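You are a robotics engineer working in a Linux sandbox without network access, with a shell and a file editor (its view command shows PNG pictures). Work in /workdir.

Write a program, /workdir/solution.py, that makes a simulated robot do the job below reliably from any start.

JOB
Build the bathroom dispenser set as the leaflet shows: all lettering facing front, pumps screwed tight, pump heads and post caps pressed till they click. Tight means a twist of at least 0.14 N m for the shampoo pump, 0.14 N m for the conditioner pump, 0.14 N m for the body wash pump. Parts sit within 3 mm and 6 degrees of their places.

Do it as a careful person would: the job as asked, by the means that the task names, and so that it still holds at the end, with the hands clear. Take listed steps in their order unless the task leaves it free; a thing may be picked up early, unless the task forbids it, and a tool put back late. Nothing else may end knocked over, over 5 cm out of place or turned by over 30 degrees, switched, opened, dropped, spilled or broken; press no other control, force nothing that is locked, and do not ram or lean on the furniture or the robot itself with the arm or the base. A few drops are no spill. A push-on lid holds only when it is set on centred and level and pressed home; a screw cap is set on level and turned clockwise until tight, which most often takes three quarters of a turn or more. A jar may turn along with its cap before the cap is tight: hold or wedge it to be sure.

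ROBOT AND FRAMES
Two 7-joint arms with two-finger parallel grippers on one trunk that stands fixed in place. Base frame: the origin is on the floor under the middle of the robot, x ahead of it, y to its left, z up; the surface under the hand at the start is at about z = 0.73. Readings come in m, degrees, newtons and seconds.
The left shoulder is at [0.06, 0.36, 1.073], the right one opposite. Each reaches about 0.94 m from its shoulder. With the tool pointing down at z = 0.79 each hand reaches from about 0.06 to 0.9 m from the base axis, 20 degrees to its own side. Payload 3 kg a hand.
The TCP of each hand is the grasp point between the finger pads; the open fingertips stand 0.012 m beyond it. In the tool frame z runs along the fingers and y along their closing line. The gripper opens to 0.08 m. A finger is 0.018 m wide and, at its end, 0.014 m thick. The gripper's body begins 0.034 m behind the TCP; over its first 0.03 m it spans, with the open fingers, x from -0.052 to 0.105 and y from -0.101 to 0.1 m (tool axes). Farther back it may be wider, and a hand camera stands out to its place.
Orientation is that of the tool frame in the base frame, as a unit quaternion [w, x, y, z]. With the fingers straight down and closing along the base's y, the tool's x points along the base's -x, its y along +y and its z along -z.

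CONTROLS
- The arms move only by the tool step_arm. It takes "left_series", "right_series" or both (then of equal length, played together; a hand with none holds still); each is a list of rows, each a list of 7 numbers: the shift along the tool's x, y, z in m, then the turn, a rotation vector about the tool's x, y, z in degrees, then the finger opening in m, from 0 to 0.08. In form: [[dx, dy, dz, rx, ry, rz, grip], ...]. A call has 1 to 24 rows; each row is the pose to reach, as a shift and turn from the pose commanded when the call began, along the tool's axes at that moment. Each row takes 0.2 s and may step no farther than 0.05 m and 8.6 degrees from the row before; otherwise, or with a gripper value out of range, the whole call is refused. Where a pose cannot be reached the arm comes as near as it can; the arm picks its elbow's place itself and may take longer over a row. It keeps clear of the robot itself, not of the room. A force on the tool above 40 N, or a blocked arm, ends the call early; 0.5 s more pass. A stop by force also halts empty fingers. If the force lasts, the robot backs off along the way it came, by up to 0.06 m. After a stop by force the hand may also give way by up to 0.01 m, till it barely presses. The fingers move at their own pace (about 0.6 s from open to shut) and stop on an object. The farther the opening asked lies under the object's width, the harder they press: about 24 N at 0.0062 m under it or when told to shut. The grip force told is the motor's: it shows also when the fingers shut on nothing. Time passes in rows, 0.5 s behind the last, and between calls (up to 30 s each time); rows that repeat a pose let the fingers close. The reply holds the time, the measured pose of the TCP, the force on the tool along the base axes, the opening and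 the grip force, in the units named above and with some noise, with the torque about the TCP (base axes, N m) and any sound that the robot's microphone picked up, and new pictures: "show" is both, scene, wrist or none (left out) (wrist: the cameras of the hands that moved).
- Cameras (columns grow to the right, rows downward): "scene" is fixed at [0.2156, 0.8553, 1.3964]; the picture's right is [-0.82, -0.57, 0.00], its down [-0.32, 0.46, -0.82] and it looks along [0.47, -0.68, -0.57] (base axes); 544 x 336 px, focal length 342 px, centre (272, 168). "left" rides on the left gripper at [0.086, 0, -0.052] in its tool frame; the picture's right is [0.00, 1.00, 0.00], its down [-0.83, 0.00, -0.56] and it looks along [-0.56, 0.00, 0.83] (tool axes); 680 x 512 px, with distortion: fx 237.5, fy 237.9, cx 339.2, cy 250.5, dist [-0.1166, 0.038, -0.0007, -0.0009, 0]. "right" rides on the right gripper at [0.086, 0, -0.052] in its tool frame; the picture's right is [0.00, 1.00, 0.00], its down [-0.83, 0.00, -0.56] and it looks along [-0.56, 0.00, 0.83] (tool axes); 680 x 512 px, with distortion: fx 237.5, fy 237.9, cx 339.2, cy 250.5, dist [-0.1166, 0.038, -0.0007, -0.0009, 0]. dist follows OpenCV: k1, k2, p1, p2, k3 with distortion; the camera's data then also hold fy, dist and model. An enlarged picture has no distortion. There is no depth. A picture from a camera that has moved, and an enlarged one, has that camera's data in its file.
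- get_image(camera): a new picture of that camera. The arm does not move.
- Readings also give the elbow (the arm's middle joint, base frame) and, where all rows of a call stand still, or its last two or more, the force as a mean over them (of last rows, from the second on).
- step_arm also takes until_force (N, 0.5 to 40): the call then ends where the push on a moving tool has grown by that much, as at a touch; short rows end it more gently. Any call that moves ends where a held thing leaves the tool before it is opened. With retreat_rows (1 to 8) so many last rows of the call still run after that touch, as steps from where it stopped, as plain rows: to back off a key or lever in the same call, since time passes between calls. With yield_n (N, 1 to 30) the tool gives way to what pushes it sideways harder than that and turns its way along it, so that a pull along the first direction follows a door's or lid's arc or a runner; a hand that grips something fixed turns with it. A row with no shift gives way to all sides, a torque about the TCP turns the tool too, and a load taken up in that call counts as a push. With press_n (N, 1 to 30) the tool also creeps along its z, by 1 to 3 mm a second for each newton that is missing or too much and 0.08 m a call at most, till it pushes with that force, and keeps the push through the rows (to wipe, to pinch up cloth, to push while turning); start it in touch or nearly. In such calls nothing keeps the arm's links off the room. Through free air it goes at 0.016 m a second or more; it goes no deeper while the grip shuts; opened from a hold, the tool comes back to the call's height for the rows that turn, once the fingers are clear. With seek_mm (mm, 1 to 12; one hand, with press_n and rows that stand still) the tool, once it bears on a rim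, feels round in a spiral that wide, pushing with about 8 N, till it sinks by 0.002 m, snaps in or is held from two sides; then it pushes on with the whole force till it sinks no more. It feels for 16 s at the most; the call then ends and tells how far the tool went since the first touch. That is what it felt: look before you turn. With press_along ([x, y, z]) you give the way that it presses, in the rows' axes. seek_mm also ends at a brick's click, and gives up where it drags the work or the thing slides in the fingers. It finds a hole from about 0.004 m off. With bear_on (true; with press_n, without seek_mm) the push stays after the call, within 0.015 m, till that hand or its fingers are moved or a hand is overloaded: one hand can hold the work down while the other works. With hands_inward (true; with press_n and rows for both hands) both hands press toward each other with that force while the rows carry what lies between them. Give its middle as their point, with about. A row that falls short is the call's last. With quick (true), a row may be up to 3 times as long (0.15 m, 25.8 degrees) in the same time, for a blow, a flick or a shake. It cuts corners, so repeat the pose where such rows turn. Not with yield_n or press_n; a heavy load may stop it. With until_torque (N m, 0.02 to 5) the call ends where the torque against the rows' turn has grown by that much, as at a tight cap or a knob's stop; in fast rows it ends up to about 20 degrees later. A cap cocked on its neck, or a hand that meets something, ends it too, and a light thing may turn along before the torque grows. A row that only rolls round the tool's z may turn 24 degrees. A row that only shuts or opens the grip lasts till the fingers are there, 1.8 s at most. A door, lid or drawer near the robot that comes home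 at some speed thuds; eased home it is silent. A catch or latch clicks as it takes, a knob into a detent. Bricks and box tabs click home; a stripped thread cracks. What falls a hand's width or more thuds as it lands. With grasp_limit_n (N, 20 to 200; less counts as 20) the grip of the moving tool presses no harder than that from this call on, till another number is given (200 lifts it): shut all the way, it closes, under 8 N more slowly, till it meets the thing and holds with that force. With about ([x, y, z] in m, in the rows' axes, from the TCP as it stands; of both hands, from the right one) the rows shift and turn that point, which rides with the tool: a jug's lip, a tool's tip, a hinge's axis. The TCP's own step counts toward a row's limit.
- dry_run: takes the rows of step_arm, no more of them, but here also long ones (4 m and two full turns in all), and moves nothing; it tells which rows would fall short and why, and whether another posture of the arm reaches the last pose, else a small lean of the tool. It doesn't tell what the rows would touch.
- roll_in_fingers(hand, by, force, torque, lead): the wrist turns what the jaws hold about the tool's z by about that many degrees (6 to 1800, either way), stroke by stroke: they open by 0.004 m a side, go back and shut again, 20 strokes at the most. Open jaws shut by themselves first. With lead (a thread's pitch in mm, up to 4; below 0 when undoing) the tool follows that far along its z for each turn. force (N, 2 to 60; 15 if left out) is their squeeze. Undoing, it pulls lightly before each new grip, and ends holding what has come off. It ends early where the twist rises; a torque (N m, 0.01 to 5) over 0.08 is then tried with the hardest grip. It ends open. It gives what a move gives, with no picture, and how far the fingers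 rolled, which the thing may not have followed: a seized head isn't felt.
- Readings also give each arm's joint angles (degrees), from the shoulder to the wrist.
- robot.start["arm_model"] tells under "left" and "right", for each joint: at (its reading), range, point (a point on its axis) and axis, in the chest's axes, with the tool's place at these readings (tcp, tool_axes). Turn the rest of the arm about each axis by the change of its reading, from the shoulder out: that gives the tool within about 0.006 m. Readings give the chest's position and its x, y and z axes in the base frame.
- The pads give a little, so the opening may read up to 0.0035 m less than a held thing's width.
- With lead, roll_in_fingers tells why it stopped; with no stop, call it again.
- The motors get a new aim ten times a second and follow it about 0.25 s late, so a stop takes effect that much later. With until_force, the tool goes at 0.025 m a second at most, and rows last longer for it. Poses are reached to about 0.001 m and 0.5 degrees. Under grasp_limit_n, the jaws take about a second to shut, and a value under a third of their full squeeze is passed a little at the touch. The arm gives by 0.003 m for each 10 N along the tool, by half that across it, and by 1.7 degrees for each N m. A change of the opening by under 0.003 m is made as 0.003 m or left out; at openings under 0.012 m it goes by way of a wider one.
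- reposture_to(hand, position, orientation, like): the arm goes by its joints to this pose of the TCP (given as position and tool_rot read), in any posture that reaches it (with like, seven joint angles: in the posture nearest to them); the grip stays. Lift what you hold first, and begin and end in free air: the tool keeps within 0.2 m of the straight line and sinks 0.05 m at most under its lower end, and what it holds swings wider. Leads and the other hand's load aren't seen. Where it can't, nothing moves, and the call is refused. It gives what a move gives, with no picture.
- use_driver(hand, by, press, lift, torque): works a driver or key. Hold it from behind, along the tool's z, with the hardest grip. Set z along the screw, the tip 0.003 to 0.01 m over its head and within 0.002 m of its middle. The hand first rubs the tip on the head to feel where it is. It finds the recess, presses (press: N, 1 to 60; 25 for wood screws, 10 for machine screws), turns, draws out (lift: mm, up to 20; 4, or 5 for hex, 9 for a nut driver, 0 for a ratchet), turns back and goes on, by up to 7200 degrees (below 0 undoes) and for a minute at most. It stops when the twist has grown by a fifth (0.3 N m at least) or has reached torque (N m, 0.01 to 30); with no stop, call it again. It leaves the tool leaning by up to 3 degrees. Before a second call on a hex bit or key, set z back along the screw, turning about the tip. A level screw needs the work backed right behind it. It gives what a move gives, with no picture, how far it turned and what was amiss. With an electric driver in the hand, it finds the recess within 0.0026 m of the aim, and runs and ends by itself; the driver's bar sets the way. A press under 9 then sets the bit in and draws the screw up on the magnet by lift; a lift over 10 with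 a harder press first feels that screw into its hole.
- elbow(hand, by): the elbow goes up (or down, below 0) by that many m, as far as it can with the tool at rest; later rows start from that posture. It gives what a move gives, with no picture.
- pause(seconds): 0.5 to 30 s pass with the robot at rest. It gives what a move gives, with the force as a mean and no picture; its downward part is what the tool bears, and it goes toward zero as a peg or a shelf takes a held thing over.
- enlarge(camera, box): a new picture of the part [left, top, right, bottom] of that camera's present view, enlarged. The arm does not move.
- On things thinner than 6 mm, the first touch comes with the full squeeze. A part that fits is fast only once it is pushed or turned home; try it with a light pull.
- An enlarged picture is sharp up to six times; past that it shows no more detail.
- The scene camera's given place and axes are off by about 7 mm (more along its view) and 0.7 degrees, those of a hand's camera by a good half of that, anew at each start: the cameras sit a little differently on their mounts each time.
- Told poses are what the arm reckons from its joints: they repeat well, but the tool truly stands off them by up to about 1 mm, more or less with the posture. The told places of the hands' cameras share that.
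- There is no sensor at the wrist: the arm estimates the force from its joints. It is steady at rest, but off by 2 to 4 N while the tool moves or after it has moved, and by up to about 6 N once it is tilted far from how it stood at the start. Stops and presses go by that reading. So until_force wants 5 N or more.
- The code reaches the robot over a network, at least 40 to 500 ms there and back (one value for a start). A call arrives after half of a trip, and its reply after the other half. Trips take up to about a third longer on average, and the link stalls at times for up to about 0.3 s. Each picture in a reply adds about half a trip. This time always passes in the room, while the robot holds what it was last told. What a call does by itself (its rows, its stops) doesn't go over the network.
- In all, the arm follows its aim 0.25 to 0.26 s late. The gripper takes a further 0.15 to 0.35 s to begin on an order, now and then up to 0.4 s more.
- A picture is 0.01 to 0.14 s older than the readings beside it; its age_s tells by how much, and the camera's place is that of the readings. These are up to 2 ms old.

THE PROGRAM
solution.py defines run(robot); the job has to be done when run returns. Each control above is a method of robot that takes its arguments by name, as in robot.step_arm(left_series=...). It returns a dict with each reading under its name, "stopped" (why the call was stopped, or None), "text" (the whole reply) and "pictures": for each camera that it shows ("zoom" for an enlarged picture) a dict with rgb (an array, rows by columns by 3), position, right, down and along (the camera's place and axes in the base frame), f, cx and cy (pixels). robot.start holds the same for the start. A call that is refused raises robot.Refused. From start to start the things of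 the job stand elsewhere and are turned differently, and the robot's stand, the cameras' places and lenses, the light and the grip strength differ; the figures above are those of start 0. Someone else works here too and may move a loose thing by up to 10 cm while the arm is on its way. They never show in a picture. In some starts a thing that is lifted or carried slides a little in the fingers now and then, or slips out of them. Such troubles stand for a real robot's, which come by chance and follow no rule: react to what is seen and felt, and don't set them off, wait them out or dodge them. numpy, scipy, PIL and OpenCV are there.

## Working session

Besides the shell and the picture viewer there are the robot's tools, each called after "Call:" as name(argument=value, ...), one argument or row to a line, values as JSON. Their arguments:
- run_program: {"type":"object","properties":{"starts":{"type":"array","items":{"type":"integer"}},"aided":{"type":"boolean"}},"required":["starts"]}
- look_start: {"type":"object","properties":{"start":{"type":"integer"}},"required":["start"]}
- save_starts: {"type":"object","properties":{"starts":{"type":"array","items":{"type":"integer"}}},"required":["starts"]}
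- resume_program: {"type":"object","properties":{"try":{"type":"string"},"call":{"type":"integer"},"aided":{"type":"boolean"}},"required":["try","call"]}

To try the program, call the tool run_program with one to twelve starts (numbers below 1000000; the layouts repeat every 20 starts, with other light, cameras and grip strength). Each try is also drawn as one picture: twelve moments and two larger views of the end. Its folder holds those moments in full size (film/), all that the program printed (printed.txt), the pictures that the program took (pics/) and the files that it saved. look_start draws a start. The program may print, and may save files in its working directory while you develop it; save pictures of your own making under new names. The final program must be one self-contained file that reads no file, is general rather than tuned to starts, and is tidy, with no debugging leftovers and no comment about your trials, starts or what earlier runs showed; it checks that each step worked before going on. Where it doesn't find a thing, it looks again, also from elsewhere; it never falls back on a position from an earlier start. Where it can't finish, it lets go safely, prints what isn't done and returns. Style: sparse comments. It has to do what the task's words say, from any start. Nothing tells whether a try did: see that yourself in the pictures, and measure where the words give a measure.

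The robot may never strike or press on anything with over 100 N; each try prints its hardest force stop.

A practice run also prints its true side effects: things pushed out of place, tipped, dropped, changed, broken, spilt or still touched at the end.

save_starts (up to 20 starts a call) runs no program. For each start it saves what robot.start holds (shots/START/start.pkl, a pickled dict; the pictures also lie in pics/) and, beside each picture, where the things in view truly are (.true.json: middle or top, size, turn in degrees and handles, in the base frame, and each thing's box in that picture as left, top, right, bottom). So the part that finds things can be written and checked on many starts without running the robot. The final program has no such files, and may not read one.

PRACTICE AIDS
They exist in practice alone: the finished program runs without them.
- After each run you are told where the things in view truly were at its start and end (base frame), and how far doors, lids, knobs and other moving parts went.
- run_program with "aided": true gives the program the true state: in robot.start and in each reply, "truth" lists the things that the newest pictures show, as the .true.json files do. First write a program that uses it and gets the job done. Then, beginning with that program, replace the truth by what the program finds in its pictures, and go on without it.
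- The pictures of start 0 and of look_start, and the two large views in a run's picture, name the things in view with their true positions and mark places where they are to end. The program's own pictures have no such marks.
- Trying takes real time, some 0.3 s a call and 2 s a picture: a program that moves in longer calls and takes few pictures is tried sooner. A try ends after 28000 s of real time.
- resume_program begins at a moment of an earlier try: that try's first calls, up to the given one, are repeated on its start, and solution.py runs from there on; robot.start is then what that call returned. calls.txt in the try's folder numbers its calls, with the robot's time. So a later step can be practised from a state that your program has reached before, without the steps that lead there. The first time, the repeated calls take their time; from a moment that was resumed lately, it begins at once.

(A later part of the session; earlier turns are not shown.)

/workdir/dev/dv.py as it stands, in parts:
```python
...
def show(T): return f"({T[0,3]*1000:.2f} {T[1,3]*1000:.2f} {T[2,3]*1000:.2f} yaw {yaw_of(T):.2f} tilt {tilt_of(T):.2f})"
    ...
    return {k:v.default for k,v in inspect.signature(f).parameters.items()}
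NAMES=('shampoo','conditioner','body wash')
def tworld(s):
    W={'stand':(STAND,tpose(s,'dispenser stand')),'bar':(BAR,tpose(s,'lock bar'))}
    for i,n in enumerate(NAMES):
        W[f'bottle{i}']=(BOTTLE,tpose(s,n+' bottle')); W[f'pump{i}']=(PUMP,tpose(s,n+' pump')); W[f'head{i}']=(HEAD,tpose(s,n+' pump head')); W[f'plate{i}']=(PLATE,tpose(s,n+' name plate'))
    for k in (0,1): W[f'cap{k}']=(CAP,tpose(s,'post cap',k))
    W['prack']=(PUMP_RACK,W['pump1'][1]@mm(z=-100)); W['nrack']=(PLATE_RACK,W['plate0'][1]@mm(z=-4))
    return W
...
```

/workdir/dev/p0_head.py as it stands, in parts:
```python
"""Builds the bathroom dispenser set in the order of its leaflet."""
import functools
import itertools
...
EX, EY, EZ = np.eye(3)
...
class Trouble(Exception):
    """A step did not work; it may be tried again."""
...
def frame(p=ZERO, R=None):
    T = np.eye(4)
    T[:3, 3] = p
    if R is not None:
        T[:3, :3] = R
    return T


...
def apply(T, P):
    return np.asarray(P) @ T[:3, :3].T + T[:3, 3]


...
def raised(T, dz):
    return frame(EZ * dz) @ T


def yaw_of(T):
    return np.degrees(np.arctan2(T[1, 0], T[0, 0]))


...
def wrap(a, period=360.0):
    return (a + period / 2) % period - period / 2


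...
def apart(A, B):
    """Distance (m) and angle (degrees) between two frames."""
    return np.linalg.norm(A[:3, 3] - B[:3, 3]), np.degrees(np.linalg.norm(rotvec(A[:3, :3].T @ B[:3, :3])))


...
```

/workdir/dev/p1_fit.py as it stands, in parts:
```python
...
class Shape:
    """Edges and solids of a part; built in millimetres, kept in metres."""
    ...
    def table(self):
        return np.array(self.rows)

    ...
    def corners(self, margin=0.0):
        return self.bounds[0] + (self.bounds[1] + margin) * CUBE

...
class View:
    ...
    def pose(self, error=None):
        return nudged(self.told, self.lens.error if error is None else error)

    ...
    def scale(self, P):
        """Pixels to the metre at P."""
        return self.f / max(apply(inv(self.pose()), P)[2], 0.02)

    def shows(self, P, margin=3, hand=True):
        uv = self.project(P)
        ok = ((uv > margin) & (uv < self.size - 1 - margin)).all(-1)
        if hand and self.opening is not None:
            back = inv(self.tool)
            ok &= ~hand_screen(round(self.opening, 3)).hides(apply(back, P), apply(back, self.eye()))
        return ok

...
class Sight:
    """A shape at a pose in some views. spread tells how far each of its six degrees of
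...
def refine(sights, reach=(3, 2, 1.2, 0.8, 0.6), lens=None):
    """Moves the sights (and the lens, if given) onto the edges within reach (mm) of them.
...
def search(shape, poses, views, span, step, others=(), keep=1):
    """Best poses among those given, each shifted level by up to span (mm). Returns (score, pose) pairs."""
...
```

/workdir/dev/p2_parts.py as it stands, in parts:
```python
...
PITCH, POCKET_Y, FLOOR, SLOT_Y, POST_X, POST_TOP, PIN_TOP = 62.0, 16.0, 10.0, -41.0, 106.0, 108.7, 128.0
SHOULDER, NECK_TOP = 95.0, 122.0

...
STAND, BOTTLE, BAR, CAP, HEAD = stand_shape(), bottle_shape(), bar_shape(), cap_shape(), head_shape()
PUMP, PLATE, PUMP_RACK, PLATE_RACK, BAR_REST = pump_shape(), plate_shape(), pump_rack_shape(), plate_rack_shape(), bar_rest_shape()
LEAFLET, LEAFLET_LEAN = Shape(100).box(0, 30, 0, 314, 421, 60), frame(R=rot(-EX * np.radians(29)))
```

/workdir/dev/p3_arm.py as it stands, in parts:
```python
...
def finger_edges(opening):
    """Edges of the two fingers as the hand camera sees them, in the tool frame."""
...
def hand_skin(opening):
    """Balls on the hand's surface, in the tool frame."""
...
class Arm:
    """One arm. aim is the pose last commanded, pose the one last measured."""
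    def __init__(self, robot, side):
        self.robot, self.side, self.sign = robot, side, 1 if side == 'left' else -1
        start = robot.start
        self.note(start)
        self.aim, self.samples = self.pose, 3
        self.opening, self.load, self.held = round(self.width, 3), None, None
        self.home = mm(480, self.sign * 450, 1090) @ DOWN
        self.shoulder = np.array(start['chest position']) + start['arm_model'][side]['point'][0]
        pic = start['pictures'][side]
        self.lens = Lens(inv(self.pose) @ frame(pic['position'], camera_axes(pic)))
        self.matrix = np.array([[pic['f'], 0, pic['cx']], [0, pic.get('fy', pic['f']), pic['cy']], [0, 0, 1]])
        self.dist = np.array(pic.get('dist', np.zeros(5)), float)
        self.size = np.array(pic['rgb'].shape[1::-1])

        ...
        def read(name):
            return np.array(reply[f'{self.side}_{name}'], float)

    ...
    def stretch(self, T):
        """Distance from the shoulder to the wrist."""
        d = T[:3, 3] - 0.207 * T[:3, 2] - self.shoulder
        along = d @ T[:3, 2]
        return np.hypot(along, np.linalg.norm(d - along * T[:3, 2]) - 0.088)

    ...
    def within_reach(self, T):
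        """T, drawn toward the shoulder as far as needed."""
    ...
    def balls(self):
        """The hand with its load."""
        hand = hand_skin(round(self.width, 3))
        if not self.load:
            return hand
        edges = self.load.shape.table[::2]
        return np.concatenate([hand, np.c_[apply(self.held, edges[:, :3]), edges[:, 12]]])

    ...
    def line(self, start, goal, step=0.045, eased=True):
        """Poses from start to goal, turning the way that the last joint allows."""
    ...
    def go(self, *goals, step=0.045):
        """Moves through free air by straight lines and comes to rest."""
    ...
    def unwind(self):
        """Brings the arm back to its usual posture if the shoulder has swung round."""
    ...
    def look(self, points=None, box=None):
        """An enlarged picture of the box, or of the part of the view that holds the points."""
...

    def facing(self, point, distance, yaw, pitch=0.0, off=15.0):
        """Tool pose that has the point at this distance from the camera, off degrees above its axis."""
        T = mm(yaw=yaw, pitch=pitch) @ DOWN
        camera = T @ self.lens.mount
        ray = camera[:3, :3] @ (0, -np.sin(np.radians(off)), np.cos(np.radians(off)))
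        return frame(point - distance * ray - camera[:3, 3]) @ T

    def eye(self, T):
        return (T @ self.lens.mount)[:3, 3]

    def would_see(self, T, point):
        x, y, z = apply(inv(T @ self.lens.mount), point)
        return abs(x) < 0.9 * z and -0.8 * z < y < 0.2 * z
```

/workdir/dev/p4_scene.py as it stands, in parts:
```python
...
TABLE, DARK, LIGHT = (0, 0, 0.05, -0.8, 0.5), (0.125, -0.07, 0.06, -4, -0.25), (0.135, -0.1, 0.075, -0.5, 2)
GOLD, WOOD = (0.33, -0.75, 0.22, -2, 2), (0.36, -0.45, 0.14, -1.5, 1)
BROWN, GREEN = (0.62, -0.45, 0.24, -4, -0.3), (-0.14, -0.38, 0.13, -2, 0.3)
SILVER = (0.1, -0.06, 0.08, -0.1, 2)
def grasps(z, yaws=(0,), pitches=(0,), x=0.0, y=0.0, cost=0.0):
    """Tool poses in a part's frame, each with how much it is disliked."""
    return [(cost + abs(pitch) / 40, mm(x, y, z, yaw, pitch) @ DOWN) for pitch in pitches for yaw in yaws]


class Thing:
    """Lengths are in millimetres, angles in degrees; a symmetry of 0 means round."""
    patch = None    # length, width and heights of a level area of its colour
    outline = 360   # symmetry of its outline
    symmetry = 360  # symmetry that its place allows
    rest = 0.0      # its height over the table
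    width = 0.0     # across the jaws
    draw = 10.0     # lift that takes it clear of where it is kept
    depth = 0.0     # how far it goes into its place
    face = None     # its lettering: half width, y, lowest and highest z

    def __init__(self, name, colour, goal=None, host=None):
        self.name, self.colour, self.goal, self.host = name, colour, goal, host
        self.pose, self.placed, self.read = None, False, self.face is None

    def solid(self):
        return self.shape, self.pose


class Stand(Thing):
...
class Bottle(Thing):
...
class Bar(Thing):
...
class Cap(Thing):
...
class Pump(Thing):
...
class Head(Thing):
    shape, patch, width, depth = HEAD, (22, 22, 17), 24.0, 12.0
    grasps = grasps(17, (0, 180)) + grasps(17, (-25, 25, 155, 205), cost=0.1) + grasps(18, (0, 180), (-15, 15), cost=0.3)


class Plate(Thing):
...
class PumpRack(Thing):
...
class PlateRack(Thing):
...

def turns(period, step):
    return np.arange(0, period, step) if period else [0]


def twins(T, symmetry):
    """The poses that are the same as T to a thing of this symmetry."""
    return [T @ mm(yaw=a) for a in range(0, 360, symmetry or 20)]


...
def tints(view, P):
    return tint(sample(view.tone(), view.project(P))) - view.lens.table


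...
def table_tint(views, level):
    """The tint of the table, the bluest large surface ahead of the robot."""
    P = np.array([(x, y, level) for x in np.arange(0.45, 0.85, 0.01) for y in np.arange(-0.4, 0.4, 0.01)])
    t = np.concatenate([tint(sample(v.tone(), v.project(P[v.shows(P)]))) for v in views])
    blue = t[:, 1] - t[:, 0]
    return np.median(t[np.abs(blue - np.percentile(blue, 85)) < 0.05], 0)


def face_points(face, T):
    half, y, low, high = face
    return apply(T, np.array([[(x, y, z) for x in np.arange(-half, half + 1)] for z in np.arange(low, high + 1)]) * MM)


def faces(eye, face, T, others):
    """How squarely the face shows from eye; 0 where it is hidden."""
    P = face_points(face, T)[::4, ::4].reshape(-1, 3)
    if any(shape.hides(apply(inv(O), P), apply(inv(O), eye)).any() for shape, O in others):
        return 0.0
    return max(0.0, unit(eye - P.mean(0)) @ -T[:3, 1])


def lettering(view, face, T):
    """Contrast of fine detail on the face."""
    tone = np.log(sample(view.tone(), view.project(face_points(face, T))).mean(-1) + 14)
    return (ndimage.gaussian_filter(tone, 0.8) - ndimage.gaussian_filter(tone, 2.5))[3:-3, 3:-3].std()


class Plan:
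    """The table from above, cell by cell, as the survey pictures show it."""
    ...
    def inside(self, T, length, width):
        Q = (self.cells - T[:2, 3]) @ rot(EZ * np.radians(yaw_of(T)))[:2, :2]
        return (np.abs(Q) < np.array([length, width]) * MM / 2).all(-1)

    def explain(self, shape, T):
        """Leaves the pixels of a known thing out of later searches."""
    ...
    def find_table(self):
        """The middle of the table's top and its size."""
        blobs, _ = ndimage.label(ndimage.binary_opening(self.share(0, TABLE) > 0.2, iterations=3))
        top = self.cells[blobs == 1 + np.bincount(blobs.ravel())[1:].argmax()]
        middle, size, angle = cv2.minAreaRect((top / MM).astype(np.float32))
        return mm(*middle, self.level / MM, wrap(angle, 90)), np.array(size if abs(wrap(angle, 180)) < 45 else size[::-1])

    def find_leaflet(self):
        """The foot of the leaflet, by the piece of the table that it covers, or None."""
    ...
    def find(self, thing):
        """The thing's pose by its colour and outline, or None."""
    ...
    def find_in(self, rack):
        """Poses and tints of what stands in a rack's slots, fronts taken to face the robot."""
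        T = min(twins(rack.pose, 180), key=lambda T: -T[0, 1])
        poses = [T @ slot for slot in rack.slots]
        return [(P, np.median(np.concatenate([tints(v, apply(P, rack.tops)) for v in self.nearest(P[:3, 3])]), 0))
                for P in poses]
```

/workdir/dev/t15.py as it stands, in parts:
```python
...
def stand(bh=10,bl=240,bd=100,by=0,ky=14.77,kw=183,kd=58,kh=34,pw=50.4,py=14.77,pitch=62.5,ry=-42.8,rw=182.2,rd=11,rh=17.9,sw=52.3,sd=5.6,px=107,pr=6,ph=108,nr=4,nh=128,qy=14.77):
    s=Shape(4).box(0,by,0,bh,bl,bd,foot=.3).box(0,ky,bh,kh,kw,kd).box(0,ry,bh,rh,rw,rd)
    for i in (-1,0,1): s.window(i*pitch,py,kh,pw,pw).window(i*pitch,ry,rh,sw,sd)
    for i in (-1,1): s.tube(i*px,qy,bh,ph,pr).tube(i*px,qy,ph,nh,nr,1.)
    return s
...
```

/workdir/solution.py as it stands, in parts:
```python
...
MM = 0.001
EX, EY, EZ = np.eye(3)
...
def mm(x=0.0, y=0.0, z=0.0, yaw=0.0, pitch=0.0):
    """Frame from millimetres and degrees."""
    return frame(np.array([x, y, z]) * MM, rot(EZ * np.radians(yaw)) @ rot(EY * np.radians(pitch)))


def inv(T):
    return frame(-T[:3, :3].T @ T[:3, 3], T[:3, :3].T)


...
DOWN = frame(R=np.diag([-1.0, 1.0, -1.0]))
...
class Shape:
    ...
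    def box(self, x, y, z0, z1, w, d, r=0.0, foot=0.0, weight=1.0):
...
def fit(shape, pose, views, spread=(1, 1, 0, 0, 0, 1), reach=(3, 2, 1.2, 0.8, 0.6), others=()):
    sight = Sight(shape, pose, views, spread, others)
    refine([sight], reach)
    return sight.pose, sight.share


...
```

```bash
cd /workdir/dev
sed -i 's/GOLD, WOOD = (0.33, -0.75, 0.22, -2, 2)/GOLD, WOOD = (0.27, -0.65, 0.3, -2, 2)/' p4_scene.py
cat > p5_bench.py <<'EOF'


# ---------------------------------------------------------------- the bench: what is where, and how to get there

class Bench:
    ROOM = 20 * MM

    def __init__(self, robot):
        self.robot, self.level = robot, 0.73
        self.arms = [Arm(robot, 'right'), Arm(robot, 'left')]
        self.stand = Stand('stand', DARK)
        names, xs = ('shampoo', 'conditioner', 'body wash'), (-PITCH, 0, PITCH)
        self.bottles = [Bottle(f'{n} bottle', c, mm(x, POCKET_Y, FLOOR))
                        for n, c, x in zip(names, (BROWN, GREEN, LIGHT), xs)]
        self.bar = Bar('lock bar', LIGHT, mm(0, POCKET_Y, POST_TOP))
        self.caps = [Cap(f'{n} post cap', DARK, mm(x, POCKET_Y, POST_TOP + 8))
                     for n, x in (('left', -POST_X), ('right', POST_X))]
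        self.pumps = [Pump(f'{n} pump', c, mm(x, POCKET_Y, PUMP_SEAT), host)
                      for n, c, x, host in zip(names, (GOLD, DARK, SILVER), xs, self.bottles)]
        self.heads = [Head(f'{n} pump head', c, mm(x, POCKET_Y, HEAD_SEAT), host)
                      for n, c, x, host in zip(names, (GOLD, DARK, SILVER), xs, self.pumps)]
        self.plates = [Plate(f'{n} name plate', c, mm(x, SLOT_Y, FLOOR))
                       for n, c, x in zip(names, (BROWN, GREEN, LIGHT), xs)]
        self.pump_rack, self.plate_rack = PumpRack('pump rack', WOOD), PlateRack('plate rack', WOOD)
        self.parts = [*self.bottles, self.bar, *self.caps, *self.pumps, *self.heads, *self.plates[::2], self.plates[1]]
        self.things = [self.pump_rack, self.stand, *self.bottles, self.plate_rack, self.bar, *self.heads, *self.caps,
                       *self.pumps, *self.plates]
        self.table = self.table_size = self.leaflet = None
        self.fixtures, self.views = [], []

    # ---- room

    def solids(self, *but):
        held = [arm.load for arm in self.arms]
        return self.fixtures + [t.solid() for t in self.things if t.pose is not None and t not in (*but, *held)]

    def gaps(self, balls, T, solids):
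        return np.array([shape.gap(balls, inv(O) @ T, self.ROOM) for shape, O in solids])

    def move_stand(self, T):
        """Notes a new pose of the stand and of what is on it."""
        for part in self.parts:
            if part.placed:
                part.pose = T @ inv(self.stand.pose) @ part.pose
        self.stand.pose = T

    def route(self, arm, start, goal, balls, solids):
        """The lowest way from start to goal that keeps clear, as poses to pass, or None."""
        ends = [self.gaps(balls, T, solids) - 1.5 * MM for T in (start, goal)]
        rise = np.array([0.0] + [0.15] * len(solids))[:len(solids)]

        def clear(T):
            needs = [gaps + rise * apart(T, end)[0] for gaps, end in zip(ends, (start, goal))]
            return (self.gaps(balls, T, solids) >= np.minimum(np.minimum(*needs), 0.75 * self.ROOM)).all()

        for lift, out in itertools.product(np.arange(0, 0.3, 0.02), (0, 0.08)):
            a, b = start @ frame(-EZ * out), goal @ frame(-EZ * out)
            top = max(a[2, 3], b[2, 3]) + lift
            vias = [arm.within_reach(T) for T in (a, raised(a, top - a[2, 3]), raised(b, top - b[2, 3]), b)] + [goal]
            path = [T for p, q in zip([start] + vias, vias) for T in arm.line(p, q, 0.02, eased=False)]
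            if all(clear(T) for T in path[::-4] + path):
                return vias
        return None

    def travel(self, arm, goal):
        for other in self.arms:
            if other is not arm and apart(other.aim, other.home)[0] > 0.01:
                self.move(other, other.home)
        self.move(arm, goal)

    def move(self, arm, goal):
        vias = self.route(arm, arm.aim, goal, arm.balls(), self.solids())
        if vias is None:
            raise Trouble(f'no clear way for the {arm.side} arm')
        arm.go(*vias)

    def viewpoints(self, arm, point, distance, off):
        """Free poses from which the hand's camera sees the point."""
        solids = self.solids()
        poses = [arm.within_reach(arm.facing(point, distance, yaw, 0, off)) for yaw in range(0, 360, 15)]
        return [T for T in poses if arm.slack(T) > 0 and arm.would_see(T, point)
                and self.gaps(arm.balls(), T, solids).min() > 0.75 * self.ROOM]

    # ---- surveying

    def survey(self):
        """Pictures of the whole table from each free hand."""
        self.views = []
        for arm in self.arms:
            if arm.load:
                continue
            arm.opening = 0.08
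            for x, y in ((500, 420), (720, 420), (720, 140), (500, 140)):
                self.travel(arm, mm(x, arm.sign * y, 1090) @ DOWN)
                arm.unwind()
                self.views.append(arm.look(box=[120, 0, 560, 330]))
            arm.lens.table = table_tint(self.views[-4:], self.level)
            if arm.fingers is None:
                arm.sight_fingers()

    def take_stock(self, things):
        """Finds these things in the survey pictures."""
        plan = Plan(self.views, self.level)
        if self.table is None:
            self.table, self.table_size = plan.find_table()
        plan.open = plan.inside(self.table, *(self.table_size - 6))
        if self.leaflet is None:
            self.leaflet = plan.find_leaflet()
        length, width = self.table_size
        room = Shape(1000).box(0, 0, -40, 0, length, 3 * width).box(length / 2 + 50, 0, 0, 900, 100, 3 * width)
        self.fixtures[:2] = [(room, self.table)]
        if self.leaflet is not None:
            self.fixtures.insert(1, (LEAFLET, self.leaflet @ LEAFLET_LEAN))
            plan.open &= ~plan.inside(self.leaflet @ mm(0, 150), 432, 308)
        for solid in self.solids(*things)[1:]:
            plan.explain(*solid)
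        for thing in things:
            if thing.patch:
                thing.pose = plan.find(thing)
                if thing.pose is None:
                    raise Trouble(f'the {thing.name} was not found')
                self.fill(plan, thing)
                plan.explain(*thing.solid())

    def fill(self, plan, thing):
        """Notes what comes with a thing: the bar's rest, a rack's parts told apart by their tints."""
        if thing is self.bar:
            self.fixtures.append((BAR_REST, thing.pose @ mm(z=-thing.rest)))
        elif thing in (self.pump_rack, self.plate_rack):
            found = plan.find_in(thing)
            pumps = thing is self.pump_rack
            first = found.pop(np.argmax([t[0] - t[1] if pumps else t[0] for _, t in found]))
            found.sort(key=lambda pair: pair[1][2 if pumps else 0])
            for part, (T, _) in zip(self.pumps if pumps else self.plates, [first] + found):
                part.pose = T
                plan.explain(*part.solid())

    def calibrate(self, arm):
        """Works out how the hand's camera sits, from its fingers and three sides of the stand."""
        middle = apply(self.stand.pose, 0.03 * EZ)
        poses = self.viewpoints(arm, middle, 0.27, 15)
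        views = []
        for roll in (-45, 45, 120):
            self.travel(arm, min(poses, key=lambda T: abs(arm.roll(T) - arm.sign * roll)))
            arm.unwind()
            views.append(arm.look(apply(self.stand.pose, STAND.corners(0.005))))
        T = search(STAND, [self.stand.pose @ mm(yaw=a + d) for a in (0, 180) for d in (-2, 0, 2)], views, 8, 2)[0][1]
        sight = Sight(STAND, T, views, (1, 1, 0.003, 0, 0, 1))
        refine([arm.fingers, sight], (4, 4, 3, 3, 2, 2, 1.5, 1, 0.7), arm.lens)
        sight.views = views + [v for v in self.views if v.lens is arm.lens]
        refine([arm.fingers, sight], (2, 1.5, 1.2, 0.8, 0.6, 0.5), arm.lens)
        note(f'calibrated {arm.side}', self.stand, sight.pose, sight.share, np.round(arm.lens.error * 1000, 1))
        if sight.share < 0.4:
            raise Trouble('the stand does not look as expected')
        self.stand.pose, self.level = sight.pose, sight.pose[2, 3]

    # ---- looking closely

    def sight(self, arm, thing, spread, span, turn=0, view=None):
        """The thing's pose in a close picture, and the share of its outline that shows there."""
        T = arm.pose @ arm.held if thing is arm.load else thing.pose
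        view = view or arm.look(apply(T, thing.shape.corners((span + 2) * MM)))
        others = self.solids(thing)[1:]
        if arm.load and thing is not arm.load:
            others.append((arm.load.shape, arm.pose @ arm.held))
        if span:
            yaws = np.arange(-turn, turn + 1, 3) if thing.outline else [0]
            T = search(thing.shape, [T @ mm(yaw=a) for a in yaws], [view], span, 1, others)[0][1]
        T, share = fit(thing.shape, T, [view], np.array(spread) * (1, 1, 1, 1, 1, bool(thing.outline)),
                       (2, 1.5, 1, 0.7, 0.5), others)
        note('sight', thing, T, share)
        return T, share

    def read_front(self, thing):
        """Turns the thing's pose so that its front is the face with the lettering."""
        open_faces = twins(thing.pose, thing.outline)
        others, views, looks = self.solids(thing)[1:], list(self.views), 0
        while len(open_faces) > 1:
            if not views:
                if looks > 3:
                    raise Trouble(f'the lettering of the {thing.name} was not seen')
                looks += 1
                views.append(self.view_of_faces(thing, open_faces, others))
            view = views.pop()
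            for T in list(open_faces):
                quality = faces(view.eye(), thing.face, T, others) * view.scale(T[:3, 3])
                if quality > 330 and view.shows(face_points(thing.face, T).reshape(-1, 3)).all():
                    contrast = lettering(view, thing.face, T)
                    note('face', thing, T, contrast, quality)
                    if contrast > 0.035:
                        open_faces = [T]
                        break
                    if contrast < 0.018 and len(open_faces) > 1:
                        open_faces = [F for F in open_faces if F is not T]
        thing.pose, thing.read = open_faces[0], True

    def view_of_faces(self, thing, poses, others):
        middle = apply(thing.pose, EZ * MM * np.mean(thing.face[2:]))
        options = [(sum(min(faces(arm.eye(T), thing.face, F, others), 0.35) for F in poses) - abs(arm.roll(T)) / 1e4, arm, T)
                   for arm in self.arms for distance in (0.2, 0.28) for T in self.viewpoints(arm, middle, distance, -10)]
        _, arm, T = max(options, key=lambda option: option[0])
        self.travel(arm, T)
        return arm.look(apply(thing.pose, thing.shape.corners(0.01)))
EOF
python3 - <<'EOF'
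s=open('p3_arm.py').read()
s=s.replace("self.opening, self.load, self.held = round(self.width, 3), None, None","self.opening, self.load, self.held, self.fingers = round(self.width, 3), None, None, None")
s=s.replace('''    def facing(self''','''    def sight_fingers(self):
        """Ties the camera's place to the fingers that it sees."""
        view = self.look(box=[170, 290, 510, 440])
        shape, view.opening = finger_edges(view.opening), None
        T = search(shape, [view.tool @ mm(z=z) for z in np.arange(-15, 15.1, 1.5)], [view], 14, 0.8)[0][1]
        T, _ = fit(shape, T, [view], (1, 1, 1, 0, 0, 0), (1, 0.7, 0.5, 0.4))
        self.lens.error[:3] -= view.told[:3, :3].T @ (T[:3, 3] - view.tool[:3, 3])
        self.fingers = Sight(shape, view.tool, [view], (3e-4, 3e-4, 0, 0, 0, 0))

    def facing(self''')
open('p3_arm.py','w').write(s)
s=open('p2_parts.py').read()
s=s.replace("SHOULDER, NECK_TOP = 95.0, 122.0","PUMP_SEAT, HEAD_SEAT = 118.0, 145.0")
open('p2_parts.py','w').write(s)
EOF
cat > p6_job.py <<'EOF'


# ---------------------------------------------------------------- the job

HOVER, PLAY = 55 * MM, 12 * MM


class Job(Bench):

    # ---- planning

    def awkwardness(self, arm, poses, opening, solids):
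        """How near these tool poses come to a limit or a solid; infinite where they pass one."""
        slack = min(arm.slack(T) for T in poses)
        if slack < 0:
            return np.inf
        gaps = np.min([self.gaps(hand_skin(round(opening, 3)), T, solids) for T in poses], 0)
        if gaps.min() < 0.3 * MM:
            return np.inf
        return (np.maximum(1 - gaps / (8 * MM), 0) ** 2).sum() + 0.5 * max(1 - slack, 0) ** 2 + 0.02 * abs(arm.roll(poses[0])) / 90

    def handling(self, arm, part, T, grasp, lift, solids, play):
        """Awkwardness of taking or leaving the part at T."""
        tool = T @ grasp
        poses = [tool, tool @ frame(-EZ * HOVER / 2), tool @ frame(-EZ * HOVER), raised(tool, lift * MM)]
        return self.awkwardness(arm, poses, part.width * MM + play, solids + [(part.shape, T)])

    def choose(self, part, start, goal, solids, arms=None, enough=0.0):
        """The best (cost, arm, tool pose at start, tool pose at goal) to bring the part from start to goal."""
        best = (np.inf, None, None, None)
        to_place = goal[2, 3] > self.level + 5 * MM
        for (dislike, grasp), arm in itertools.product(part.grasps, arms or self.arms):
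            if dislike >= best[0] or best[0] < enough:
                continue
            cost, tools = dislike, []
            for T, lift, play in ((start, part.draw, PLAY), (goal, part.depth + 12 if to_place else 20, PLAY * 2 / 3)):
                options = sorted(twins(T, part.symmetry), key=lambda P: abs(arm.roll(P @ grasp)))
                least, chosen = np.inf, None
                for P in options:
                    value = self.handling(arm, part, P, grasp, lift, solids, play)
                    if value < least:
                        least, chosen = value, P
                cost += least
                if cost >= best[0]:
                    break
                tools.append(chosen @ grasp)
            else:
                best = (cost, arm, *tools)
        return best
EOF
cat > t28.py <<'EOF'
from dv import *
import cProfile
class Fake:
    def __init__(s,st): s.start=pickle.load(open(f'/workdir/shots/{st}/start.pkl','rb'))
def note(*a): pass
def truejob(s):
    J=Job(Fake(s)); W=tworld(s)
    J.stand.pose=W['stand'][1]; J.bar.pose=W['bar'][1]; J.pump_rack.pose=W['prack'][1]; J.plate_rack.pose=W['nrack'][1]
    for n,L in (('bottle',J.bottles),('cap',J.caps),('pump',J.pumps),('head',J.heads),('plate',J.plates)):
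        for i,t in enumerate(L): t.pose=W[f'{n}{i}'][1]
    return J
if __name__=='__main__':
  for s in range(20):
    try: J=truejob(s)
    except IndexError: print(s,'missing'); continue
    print(s,show(J.stand.pose))
EOF
python3 t28.py
```

```text
0 (662.00 17.00 730.00 yaw -174.00 tilt 0.00)
1 (510.00 -96.00 730.00 yaw 6.00 tilt 0.00)
2 (622.00 21.00 730.00 yaw -159.00 tilt 0.00)
3 (675.00 -168.00 730.00 yaw -176.00 tilt 0.00)
4 (503.00 -52.00 730.00 yaw 57.00 tilt 0.00)
5 (555.00 75.00 730.00 yaw -81.00 tilt 0.00)
6 (589.00 21.00 730.00 yaw 6.00 tilt 0.00)
7 (642.00 -106.00 730.00 yaw -178.00 tilt 0.00)
8 (683.00 -30.00 730.00 yaw -171.00 tilt 0.00)
9 (496.00 65.00 730.00 yaw -116.00 tilt 0.00)
10 (694.00 -49.00 730.00 yaw 49.00 tilt 0.00)
11 (693.00 20.00 730.00 yaw -57.00 tilt 0.00)
12 (585.00 122.00 730.00 yaw -127.00 tilt 0.00)
13 (630.00 -87.00 730.00 yaw -3.00 tilt 0.00)
14 (676.00 6.00 730.00 yaw 171.00 tilt 0.00)
15 (603.00 75.00 730.00 yaw 97.00 tilt 0.00)
16 (522.00 -154.00 730.00 yaw -17.00 tilt 0.00)
17 (570.00 105.00 730.00 yaw 105.00 tilt 0.00)
18 (591.00 -11.00 730.00 yaw 19.00 tilt 0.00)
19 (607.00 30.00 730.00 yaw -83.00 tilt 0.00)
```

```bash
cd /workdir/dev
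python3 - <<'EOF'
s=open('p4_scene.py').read()
s=s.replace("self.pose, self.placed, self.read = None, False, self.face is None","self.pose, self.placed, self.fronts = None, False, [0]")
open('p4_scene.py','w').write(s)
s=open('p5_bench.py').read()
a=s.index('    def read_front(')
s=s[:a]+'''    def locate(self, arm, thing):
        """Looks whether the thing is where it was, and notes its exact pose. Returns the picture."""
        view = arm.look(apply(thing.pose, thing.shape.corners(0.01)))
        T, share = self.sight(arm, thing, (1, 1, 4e-4, 0, 0, 1), 8, 9, view)
        if share < 0.45:
            raise Missing(thing)
        thing.pose = T
        return view

    def read_faces(self, thing, view):
        """Rules out blank faces as the thing's front; once one is left, turns the pose to it."""
        others = self.solids(thing)[1:]
        for yaw in list(thing.fronts):
            T = thing.pose @ mm(yaw=yaw)
            quality = faces(view.eye(), thing.face, T, others) * view.scale(T[:3, 3])
            if len(thing.fronts) > 1 and quality > 330 and view.shows(face_points(thing.face, T).reshape(-1, 3)).all():
                contrast = lettering(view, thing.face, T)
                note('face', thing, T, contrast, quality)
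                if contrast > 0.035:
                    thing.fronts = [yaw]
                elif contrast < 0.018:
                    thing.fronts.remove(yaw)
        if len(thing.fronts) == 1:
            thing.pose, thing.fronts = thing.pose @ mm(yaw=thing.fronts[0]), [0]

    def find_front(self, thing):
        """Looks round the thing till its lettered face is known."""
        been = []
        while len(thing.fronts) > 1:
            middle, others = apply(thing.pose, EZ * MM * np.mean(thing.face[2:])), self.solids(thing)[1:]

            def worth(option):
                arm, T = option
                seen = [faces(arm.eye(T), thing.face, thing.pose @ mm(yaw=yaw), others) for yaw in thing.fronts]
                return np.minimum(seen, 0.35).sum() - abs(arm.roll(T)) / 1e4 - apart(arm.aim, T)[0] / 20

            options = [(arm, T) for arm in self.arms for distance in (0.2, 0.28)
                       for T in self.viewpoints(arm, middle, distance, -10) if all(apart(T, B)[1] > 20 for B in been)]
            if not options or len(been) > 4:
                raise Trouble(f'the lettering of the {thing.name} was not seen')
            arm, T = max(options, key=worth)
            been.append(T)
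            arm.opening = 0.08
            self.travel(arm, T)
            self.read_faces(thing, self.locate(arm, thing))
'''
s=s.replace('''                plan.explain(*thing.solid())

    def fill''','''                plan.explain(*thing.solid())
        for thing in things:
            if thing.face:
                thing.fronts = list(range(0, 360, thing.outline))
                for view in self.views:
                    self.read_faces(thing, view)

    def fill''')
s=s.replace('''class Bench:
''','''class Missing(Trouble):
    def __init__(self, thing):
        super().__init__(f'the {thing.name} is not where it was')
        self.thing = thing


class Bench:
''')
s=s.replace('''        room = Shape(1000).box(0, 0, -40, 0, length, 3 * width).box(length / 2 + 50, 0, 0, 900, 100, 3 * width)
        self.fixtures[:2] = [(room, self.table)]
        if self.leaflet is not None:
            self.fixtures.insert(1, (LEAFLET, self.leaflet @ LEAFLET_LEAN))
''','''        top = Shape(1000).box(0, 0, -40, 0, length, 3 * width)
        wall = Shape(1000).box(length / 2 + 50, 0, 0, 900, 100, 3 * width)
        self.table[2, 3] = self.level
        self.fixtures = [(top, self.table), (wall, self.table)]
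        if self.leaflet is not None:
            self.fixtures.append((LEAFLET, self.leaflet @ LEAFLET_LEAN))
''')
s=s.replace("self.fixtures.append((BAR_REST, thing.pose @ mm(z=-thing.rest)))","self.bar_rest.pose = thing.pose @ mm(z=-thing.rest)")
s=s.replace("        self.parts = [","        self.bar_rest = BarRest('rest', WOOD)\n        self.parts = [")
s=s.replace("*self.pumps, *self.plates]\n","*self.pumps, *self.plates, self.bar_rest]\n")
open('p5_bench.py','w').write(s)
s=open('p4_scene.py').read()
s=s.replace('''def turns(period''','''class BarRest(Thing):
    shape = BAR_REST


def turns(period''')
open('p4_scene.py','w').write(s)
EOF
cat > p6_job.py <<'EOF'


# ---------------------------------------------------------------- planning

HOVER, OPEN_TO_TAKE, OPEN_TO_LEAVE = 55 * MM, 12 * MM, 8 * MM
Way = collections.namedtuple('Way', 'cost arm grasp start goal')


class Planner(Bench):
    def awkwardness(self, arm, part, T, grasp, lift, play, solids):
        """How near taking or leaving the part at T comes to a limit or a solid; infinite if it can't be done."""
        tool = T @ grasp
        poses = [tool, tool @ frame(-EZ * HOVER / 2), tool @ frame(-EZ * HOVER), raised(tool, lift * MM)]
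        slack = min(arm.slack(P) for P in poses)
        if slack < 0:
            return np.inf
        hand, gaps = hand_skin(round(part.width * MM + play, 3)), np.inf
        for P in poses:
            gaps = np.minimum(gaps, self.gaps(hand, P, solids + [(part.shape, T)], 5 * MM))
            if gaps.min() < 0.3 * MM:
                return np.inf
        return (np.maximum(1 - gaps / (4 * MM), 0) ** 2).sum() + 0.5 * max(1 - slack, 0) ** 2

    def easiest(self, arm, part, T, grasp, lift, play, solids):
        """The least awkward of the poses that are the same as T to the part, with its awkwardness."""
        best = (np.inf, T)
        for P in sorted(twins(T, part.symmetry), key=lambda P: abs(arm.roll(P @ grasp))):
            best = min(best, (self.awkwardness(arm, part, P, grasp, lift, play, solids), P), key=lambda pair: pair[0])
            if best[0] < 0.1:
                break
        return best

    def choose(self, part, start, goal, solids=None, arms=None, enough=0.0):
        """The best way to bring the part from start to goal with one grasp."""
        solids = solids or self.solids(part)
        best = Way(np.inf, None, None, start, goal)
        arms = arms or sorted(self.arms, key=lambda arm: arm.stretch(start @ DOWN))
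        for (dislike, grasp), arm in itertools.product(part.grasps, arms):
            if dislike + 0.05 < best.cost > enough:
                take, P = self.easiest(arm, part, start, grasp, part.draw, OPEN_TO_TAKE, solids)
                if dislike + take + 0.05 < best.cost:
                    leave, Q = self.easiest(arm, part, goal, grasp, part.depth + 12, OPEN_TO_LEAVE, solids)
                    best = min(best, Way(dislike + take + leave, arm, grasp, P, Q), key=lambda way: way.cost)
        return best

    def place_of(self, part, stand=None):
        """Where the part is to be let go."""
        T = (self.stand.pose if stand is None else stand) @ part.goal
        if part.host and part.host.placed:
            T[:2, 3] = part.host.pose[:2, 3]
        return raised(T, part.drop * MM)

    def rehearse(self, stand):
        """How awkward the whole job would be with the stand at this pose."""
        poses = {thing: thing.pose for thing in self.things} | {self.stand: stand}
        total = 0.0
        for part in self.parts:
            start, goal = poses.pop(part), self.place_of(part, stand)
            solids = self.fixtures + [(thing.shape, T) for thing, T in poses.items()]
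            cost = 1.5 if isinstance(part, Bottle) else 10.0
            for T in twins(start, part.outline) if part.face else [start]:
                if cost > 0.3:
                    cost = min(cost, self.choose(part, T, goal, solids, enough=0.4).cost)
            total, poses[part] = total + cost, stand @ part.goal
        return total

    def free_spots(self, thing, poses, margin):
        """How far the thing's footprint would be from all else at each pose; zero off the table."""
        others = [t for t in self.things if t is not thing and t.pose is not None]
        P = np.concatenate([apply(t.pose, t.shape.table[::3, :3]) for t in others])
        radii = np.concatenate([t.shape.table[::3, 12] for t in others])
        if self.leaflet is not None:
            foot = apply(self.leaflet, np.arange(-0.21, 0.211, 0.01)[:, None] * EX)
            P, radii = np.concatenate([P, foot]), np.concatenate([radii, np.full(len(foot), 0.01)])
        middle, half = thing.shape.bounds
        room = []
        for T in poses:
            on_table = (np.abs(apply(inv(self.table) @ T, thing.shape.corners()))[:, :2] < self.table_size * MM / 2 - margin).all()
            beyond = np.maximum(np.abs(apply(inv(T), P) - middle) - half, 0)[:, :2]
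            room.append(on_table * (np.linalg.norm(beyond, axis=1) - radii).min())
        return np.array(room)

    def spot_for_stand(self):
        """A pose in which the stand faces the robot and both hands can work on it."""
        here = self.stand.pose
        poses = [here] + [mm(x, y, self.level / MM, yaw) for x in range(440, 701, 20) for y in range(-160, 161, 20)
                          for yaw in range(-150, -29, 10)]
        room = self.free_spots(self.stand, poses, 0.02)
        costs = np.array([(wrap(yaw_of(T) + 90) / 50) ** 2 + ((T[0, 3] - 0.52) / 0.13) ** 2 + (T[1, 3] / 0.15) ** 2
                          + 2 * apart(T, here)[0] for T in poses]) + 3 * np.maximum(1 - room / 0.05, 0) ** 2
        costs[1:][room[1:] < 0.012] = np.inf
        costs[0] -= 1.5
        best, tried = (np.inf, here), []
        for k in np.argsort(costs):
            T = poses[k]
            if costs[k] >= best[0] or len(tried) > 5:
                break
            if any(apart(T, O)[0] < 0.03 and apart(T, O)[1] < 15 for O in tried):
                continue
            carry = self.choose(self.stand, here, T, enough=0.8).cost if k else 0.0
            if carry < np.inf:
                tried.append(T)
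                total = self.rehearse(T)
                note('spot', self.stand, T, costs[k], room[k], carry, total)
                best = min(best, (costs[k] + total, T), key=lambda pair: pair[0])
        return best[1]

    def stopover(self, part, goal):
        """A free pose on the table to which the part can be brought and from which it can go on."""
        x0, y0 = part.pose[:2, 3] / MM
        spots = [mm(x, y, self.level / MM) for x in range(400, 781, 30) for y in range(-420, 481, 30)]
        room = self.free_spots(part, spots, 0.04)
        order = np.argsort([np.hypot(T[0, 3] / MM - x0, T[1, 3] / MM - y0) + 2 * max(T[0, 3] / MM - 620, 0) for T in spots])
        solids, best = self.solids(part), (np.inf, None)
        for k in [k for k in order if room[k] > 0.05][:12]:
            for yaw in turns(part.symmetry, 30):
                T = spots[k] @ mm(yaw=yaw)
                cost = self.choose(part, T, goal, solids, enough=0.3).cost
                if cost < best[0]:
                    cost += self.choose(part, part.pose, T, solids, enough=0.3).cost
                    best = min(best, (cost, T), key=lambda pair: pair[0])
            if best[0] < 1.5:
                break
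        if best[1] is None:
            raise Trouble(f'no way was found to bring the {part.name} to its place')
        return best[1]
EOF
sed -i 's/^import functools/import collections\nimport functools/' p0_head.py
python3 - <<'EOF'
s=open('/workdir/dev/p5_bench.py').read()
s=s.replace('''    def gaps(self, balls, T, solids):
        return np.array([shape.gap(balls, inv(O) @ T, self.ROOM) for shape, O in solids])''','''    def gaps(self, balls, T, solids, most=ROOM):
        return np.array([shape.gap(balls, inv(O) @ T, most) for shape, O in solids])''')
s=s.replace("        self.pump_rack, self.plate_rack = Pump","        self.plates[1].drop = 7.0\n        self.pump_rack, self.plate_rack = Pump")
open('/workdir/dev/p5_bench.py','w').write(s)
s=open('/workdir/dev/p4_scene.py').read()
s=s.replace("    face = None ","    drop = 0.0      # how far over its place it is let go\n    face = None ")
open('/workdir/dev/p4_scene.py','w').write(s)
EOF
cat > t28.py <<'EOF'
from dv import *
import dv
class Fake:
    def __init__(s,st): s.start=pickle.load(open(f'/workdir/shots/{st}/start.pkl','rb'))
def note(w,th,T,*a): print('   ',w,show(T),*[round(float(x),3) for x in a])
dv.note=note
LEAF=pickle.load(open('LEAF.pkl','rb'))
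def truejob(s,cls=Planner):
    J=cls(Fake(s)); W=tworld(s)
    J.stand.pose=W['stand'][1]; J.bar.pose=W['bar'][1]; J.pump_rack.pose=W['prack'][1]; J.plate_rack.pose=W['nrack'][1]
    J.bar_rest.pose=J.bar.pose@mm(z=-12)
    for n,L in (('bottle',J.bottles),('cap',J.caps),('pump',J.pumps),('head',J.heads),('plate',J.plates)):
        for i,t in enumerate(L): t.pose=W[f'{n}{i}'][1]
    J.leaflet,J.table,J.table_size=LEAF[s]; length,width=J.table_size
    J.fixtures=[(Shape(1000).box(0, 0, -40, 0, length, 3 * width),J.table),(Shape(1000).box(length / 2 + 50, 0, 0, 900, 100, 3 * width),J.table),(LEAFLET,J.leaflet@LEAFLET_LEAN)]
    return J
if __name__=='__main__':
  for s in map(int,sys.argv[1:]) if sys.argv[1:] else LEAF:
    J=truejob(s); t0=time.time()
    print(s,show(J.stand.pose))
    T=J.spot_for_stand(); w=J.choose(J.stand,J.stand.pose,T)
    lift=None
    if w.arm:
        arm=w.arm; arm.load,arm.held,arm.width=J.stand,inv(w.grasp),.0576
        a,b=raised(w.start@w.grasp,.015),raised(w.goal@w.grasp,.015)
        v=J.route(arm,a,b,arm.balls(),J.solids()); arm.load=None; lift=v and round((v[1][2,3]-a[2,3])*1000+15)
    print('  ->',show(T),w.arm and w.arm.side,'lift',lift,round(time.time()-t0,1))
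    J.stand.pose=T; out=[]
    for p in J.parts:
        g=J.place_of(p); w=J.choose(p,p.pose,g)
        if w.cost>2:
            S=J.stopover(p,g); out.append(f'[{w.cost:.1f} via {show(S)} {J.choose(p,p.pose,S).cost:.1f}]'); p.pose=S; w=J.choose(p,p.pose,g)
        out.append(f'{w.arm.side[0]}{w.cost:.2f}'); p.pose=T@p.goal; p.placed=True
    print('  ',*out,round(time.time()-t0,1))
EOF
python3 t28.py
```

```text
10 (694.00 -49.00 730.00 yaw 49.00 tilt 0.00)
    spot (540.00 -20.00 730.00 yaw -90.00 tilt 0.00) 0.355 0.058 0.525 32.139
    spot (580.00 -20.00 730.00 yaw -90.00 tilt 0.00) 0.466 0.057 0.525 32.139
    spot (560.00 -20.00 730.00 yaw -110.00 tilt 0.00) 0.547 0.053 0.525 32.139
    spot (560.00 -20.00 730.00 yaw -70.00 tilt 0.00) 0.547 0.052 0.646 32.139
    spot (540.00 -60.00 730.00 yaw -100.00 tilt 0.00) 0.557 0.045 0.525 32.139
    spot (580.00 -60.00 730.00 yaw -90.00 tilt 0.00) 0.606 0.048 0.525 32.139
  -> (540.00 -20.00 730.00 yaw -90.00 tilt 0.00) left lift 15 16.7Traceback (most recent call last):
  File "/workdir/dev/t28.py", line 32, in <module>
    S=J.stopover(p,g); out.append(f'[{w.cost:.1f} via {show(S)} {J.choose(p,p.pose,S).cost:.1f}]'); p.pose=S; w=J.choose(p,p.pose,g)
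  File "/workdir/dev/p6_job.py", line 125, in stopover
    raise Trouble(f'no way was found to bring the {part.name} to its place')
dv.Trouble: no way was found to bring the shampoo pump head to its place
```

```bash
cd /workdir/dev; cat > t29.py <<'EOF'
from t28 import *
J=truejob(10); J.stand.pose=mm(540,-20,730,-90)
for p in J.parts:
    g=J.place_of(p)
    arm=J.arms[0]; gr=p.grasps[0][1]; sol=J.solids(p)
    names=['table','wall','leaf']+[t.name for t in J.things if t is not p]+['self']
    for T,play in((p.pose,OPEN_TO_TAKE),(g,OPEN_TO_LEAVE)):
        gs=J.gaps(hand_skin(round(p.width*MM+play,3)),T@gr,sol+[(p.shape,T)],.006)
        print(p.name,{n:round(x*1000,1) for n,x in zip(names,gs) if x<.006})
    p.pose=J.stand.pose@p.goal; p.placed=True
EOF
python3 t29.py
```

```text
shampoo bottle {'self': np.float64(2.7)}
shampoo bottle {'self': np.float64(2.7)}
conditioner bottle {'self': np.float64(2.7)}
conditioner bottle {'shampoo bottle': np.float64(2.2), 'self': np.float64(2.7)}
body wash bottle {'self': np.float64(2.7)}
body wash bottle {'conditioner bottle': np.float64(2.2), 'self': np.float64(2.7)}
lock bar {}
lock bar {'conditioner bottle': np.float64(5.2), 'self': np.float64(4.1)}
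left post cap {'table': np.float64(4.4)}
left post cap {'lock bar': np.float64(4.6), 'self': np.float64(4.2)}
right post cap {'table': np.float64(4.4), 'pump rack': np.float64(-5.4), 'lock bar': np.float64(4.9), 'shampoo pump': np.float64(-3.5)}
right post cap {'lock bar': np.float64(4.6), 'self': np.float64(4.2)}
shampoo pump {'pump rack': np.float64(3.6)}
shampoo pump {'lock bar': np.float64(4.9), 'self': np.float64(4.3)}
conditioner pump {'pump rack': np.float64(3.6)}
conditioner pump {'lock bar': np.float64(4.9), 'self': np.float64(4.3)}
body wash pump {'pump rack': np.float64(3.6)}
body wash pump {'lock bar': np.float64(4.9), 'self': np.float64(4.3)}
shampoo pump head {'table': np.float64(5.4), 'pump rack': np.float64(-1.9), 'self': np.float64(-1.1)}
shampoo pump head {'self': np.float64(-1.1)}
conditioner pump head {'table': np.float64(5.4), 'self': np.float64(-1.1)}
conditioner pump head {'self': np.float64(-1.1)}
body wash pump head {'table': np.float64(5.4), 'self': np.float64(-1.1)}
body wash pump head {'self': np.float64(-1.1)}
shampoo name plate {}
shampoo name plate {'self': np.float64(4.1)}
body wash name plate {}
body wash name plate {'self': np.float64(4.1)}
conditioner name plate {}
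conditioner name plate {'shampoo name plate': np.float64(2.0), 'body wash name plate': np.float64(2.0), 'self': np.float64(4.1)}
```

```bash
cd /workdir/dev; python3 - <<'EOF'
s=open('p4_scene.py').read()
s=s.replace("grasps(17, (0, 180)) + grasps(17, (-25, 25, 155, 205), cost=0.1) + grasps(18, (0, 180), (-15, 15), cost=0.3)","grasps(17, (90, 270)) + grasps(17, (65, 115, 245, 295), cost=0.1) + grasps(18, (90, 270), (-15, 15), cost=0.3)")
open('p4_scene.py','w').write(s)
EOF
python3 t28.py | grep -v spot
```

```text
10 (694.00 -49.00 730.00 yaw 49.00 tilt 0.00)
  -> (540.00 -20.00 730.00 yaw -90.00 tilt 0.00) left lift 15 15.8
   [inf via (670.00 120.00 730.00 yaw -150.00 tilt 0.00) 0.2] l0.21 l0.42 l0.90 l0.00 r0.00 r0.00 r0.01 r0.01 r0.01 r0.00 r0.01 r0.00 r0.00 l0.06 l0.48 18.8
16 (522.00 -154.00 730.00 yaw -17.00 tilt 0.00)
  -> (480.00 -160.00 730.00 yaw -70.00 tilt 0.00) right lift None 10.3
   l0.21 l0.41 r0.41 l0.00 r0.00 r0.01 r0.01 r0.01 r0.01 r0.00 l0.00 r0.04 r0.12 r0.31 l0.48 11.3
0 (662.00 17.00 730.00 yaw -174.00 tilt 0.00)
  -> (640.00 40.00 730.00 yaw -140.00 tilt 0.00) left lift 92 15.3
   l0.21 l0.21 l0.50 l0.00 r0.74 r0.74 r0.15 r0.02 r0.05 r0.09 r0.10 r0.00 l0.53 l0.00 l0.48 17.2
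1 (510.00 -96.00 730.00 yaw 6.00 tilt 0.00)
  -> (520.00 -60.00 730.00 yaw -60.00 tilt 0.00) right lift 15 10.4Traceback (most recent call last):
  File "/workdir/dev/t28.py", line 32, in <module>
    S=J.stopover(p,g); out.append(f'[{w.cost:.1f} via {show(S)} {J.choose(p,p.pose,S).cost:.1f}]'); p.pose=S; w=J.choose(p,p.pose,g)
  File "/workdir/dev/p6_job.py", line 125, in stopover
    raise Trouble(f'no way was found to bring the {part.name} to its place')
dv.Trouble: no way was found to bring the shampoo pump head to its place
```

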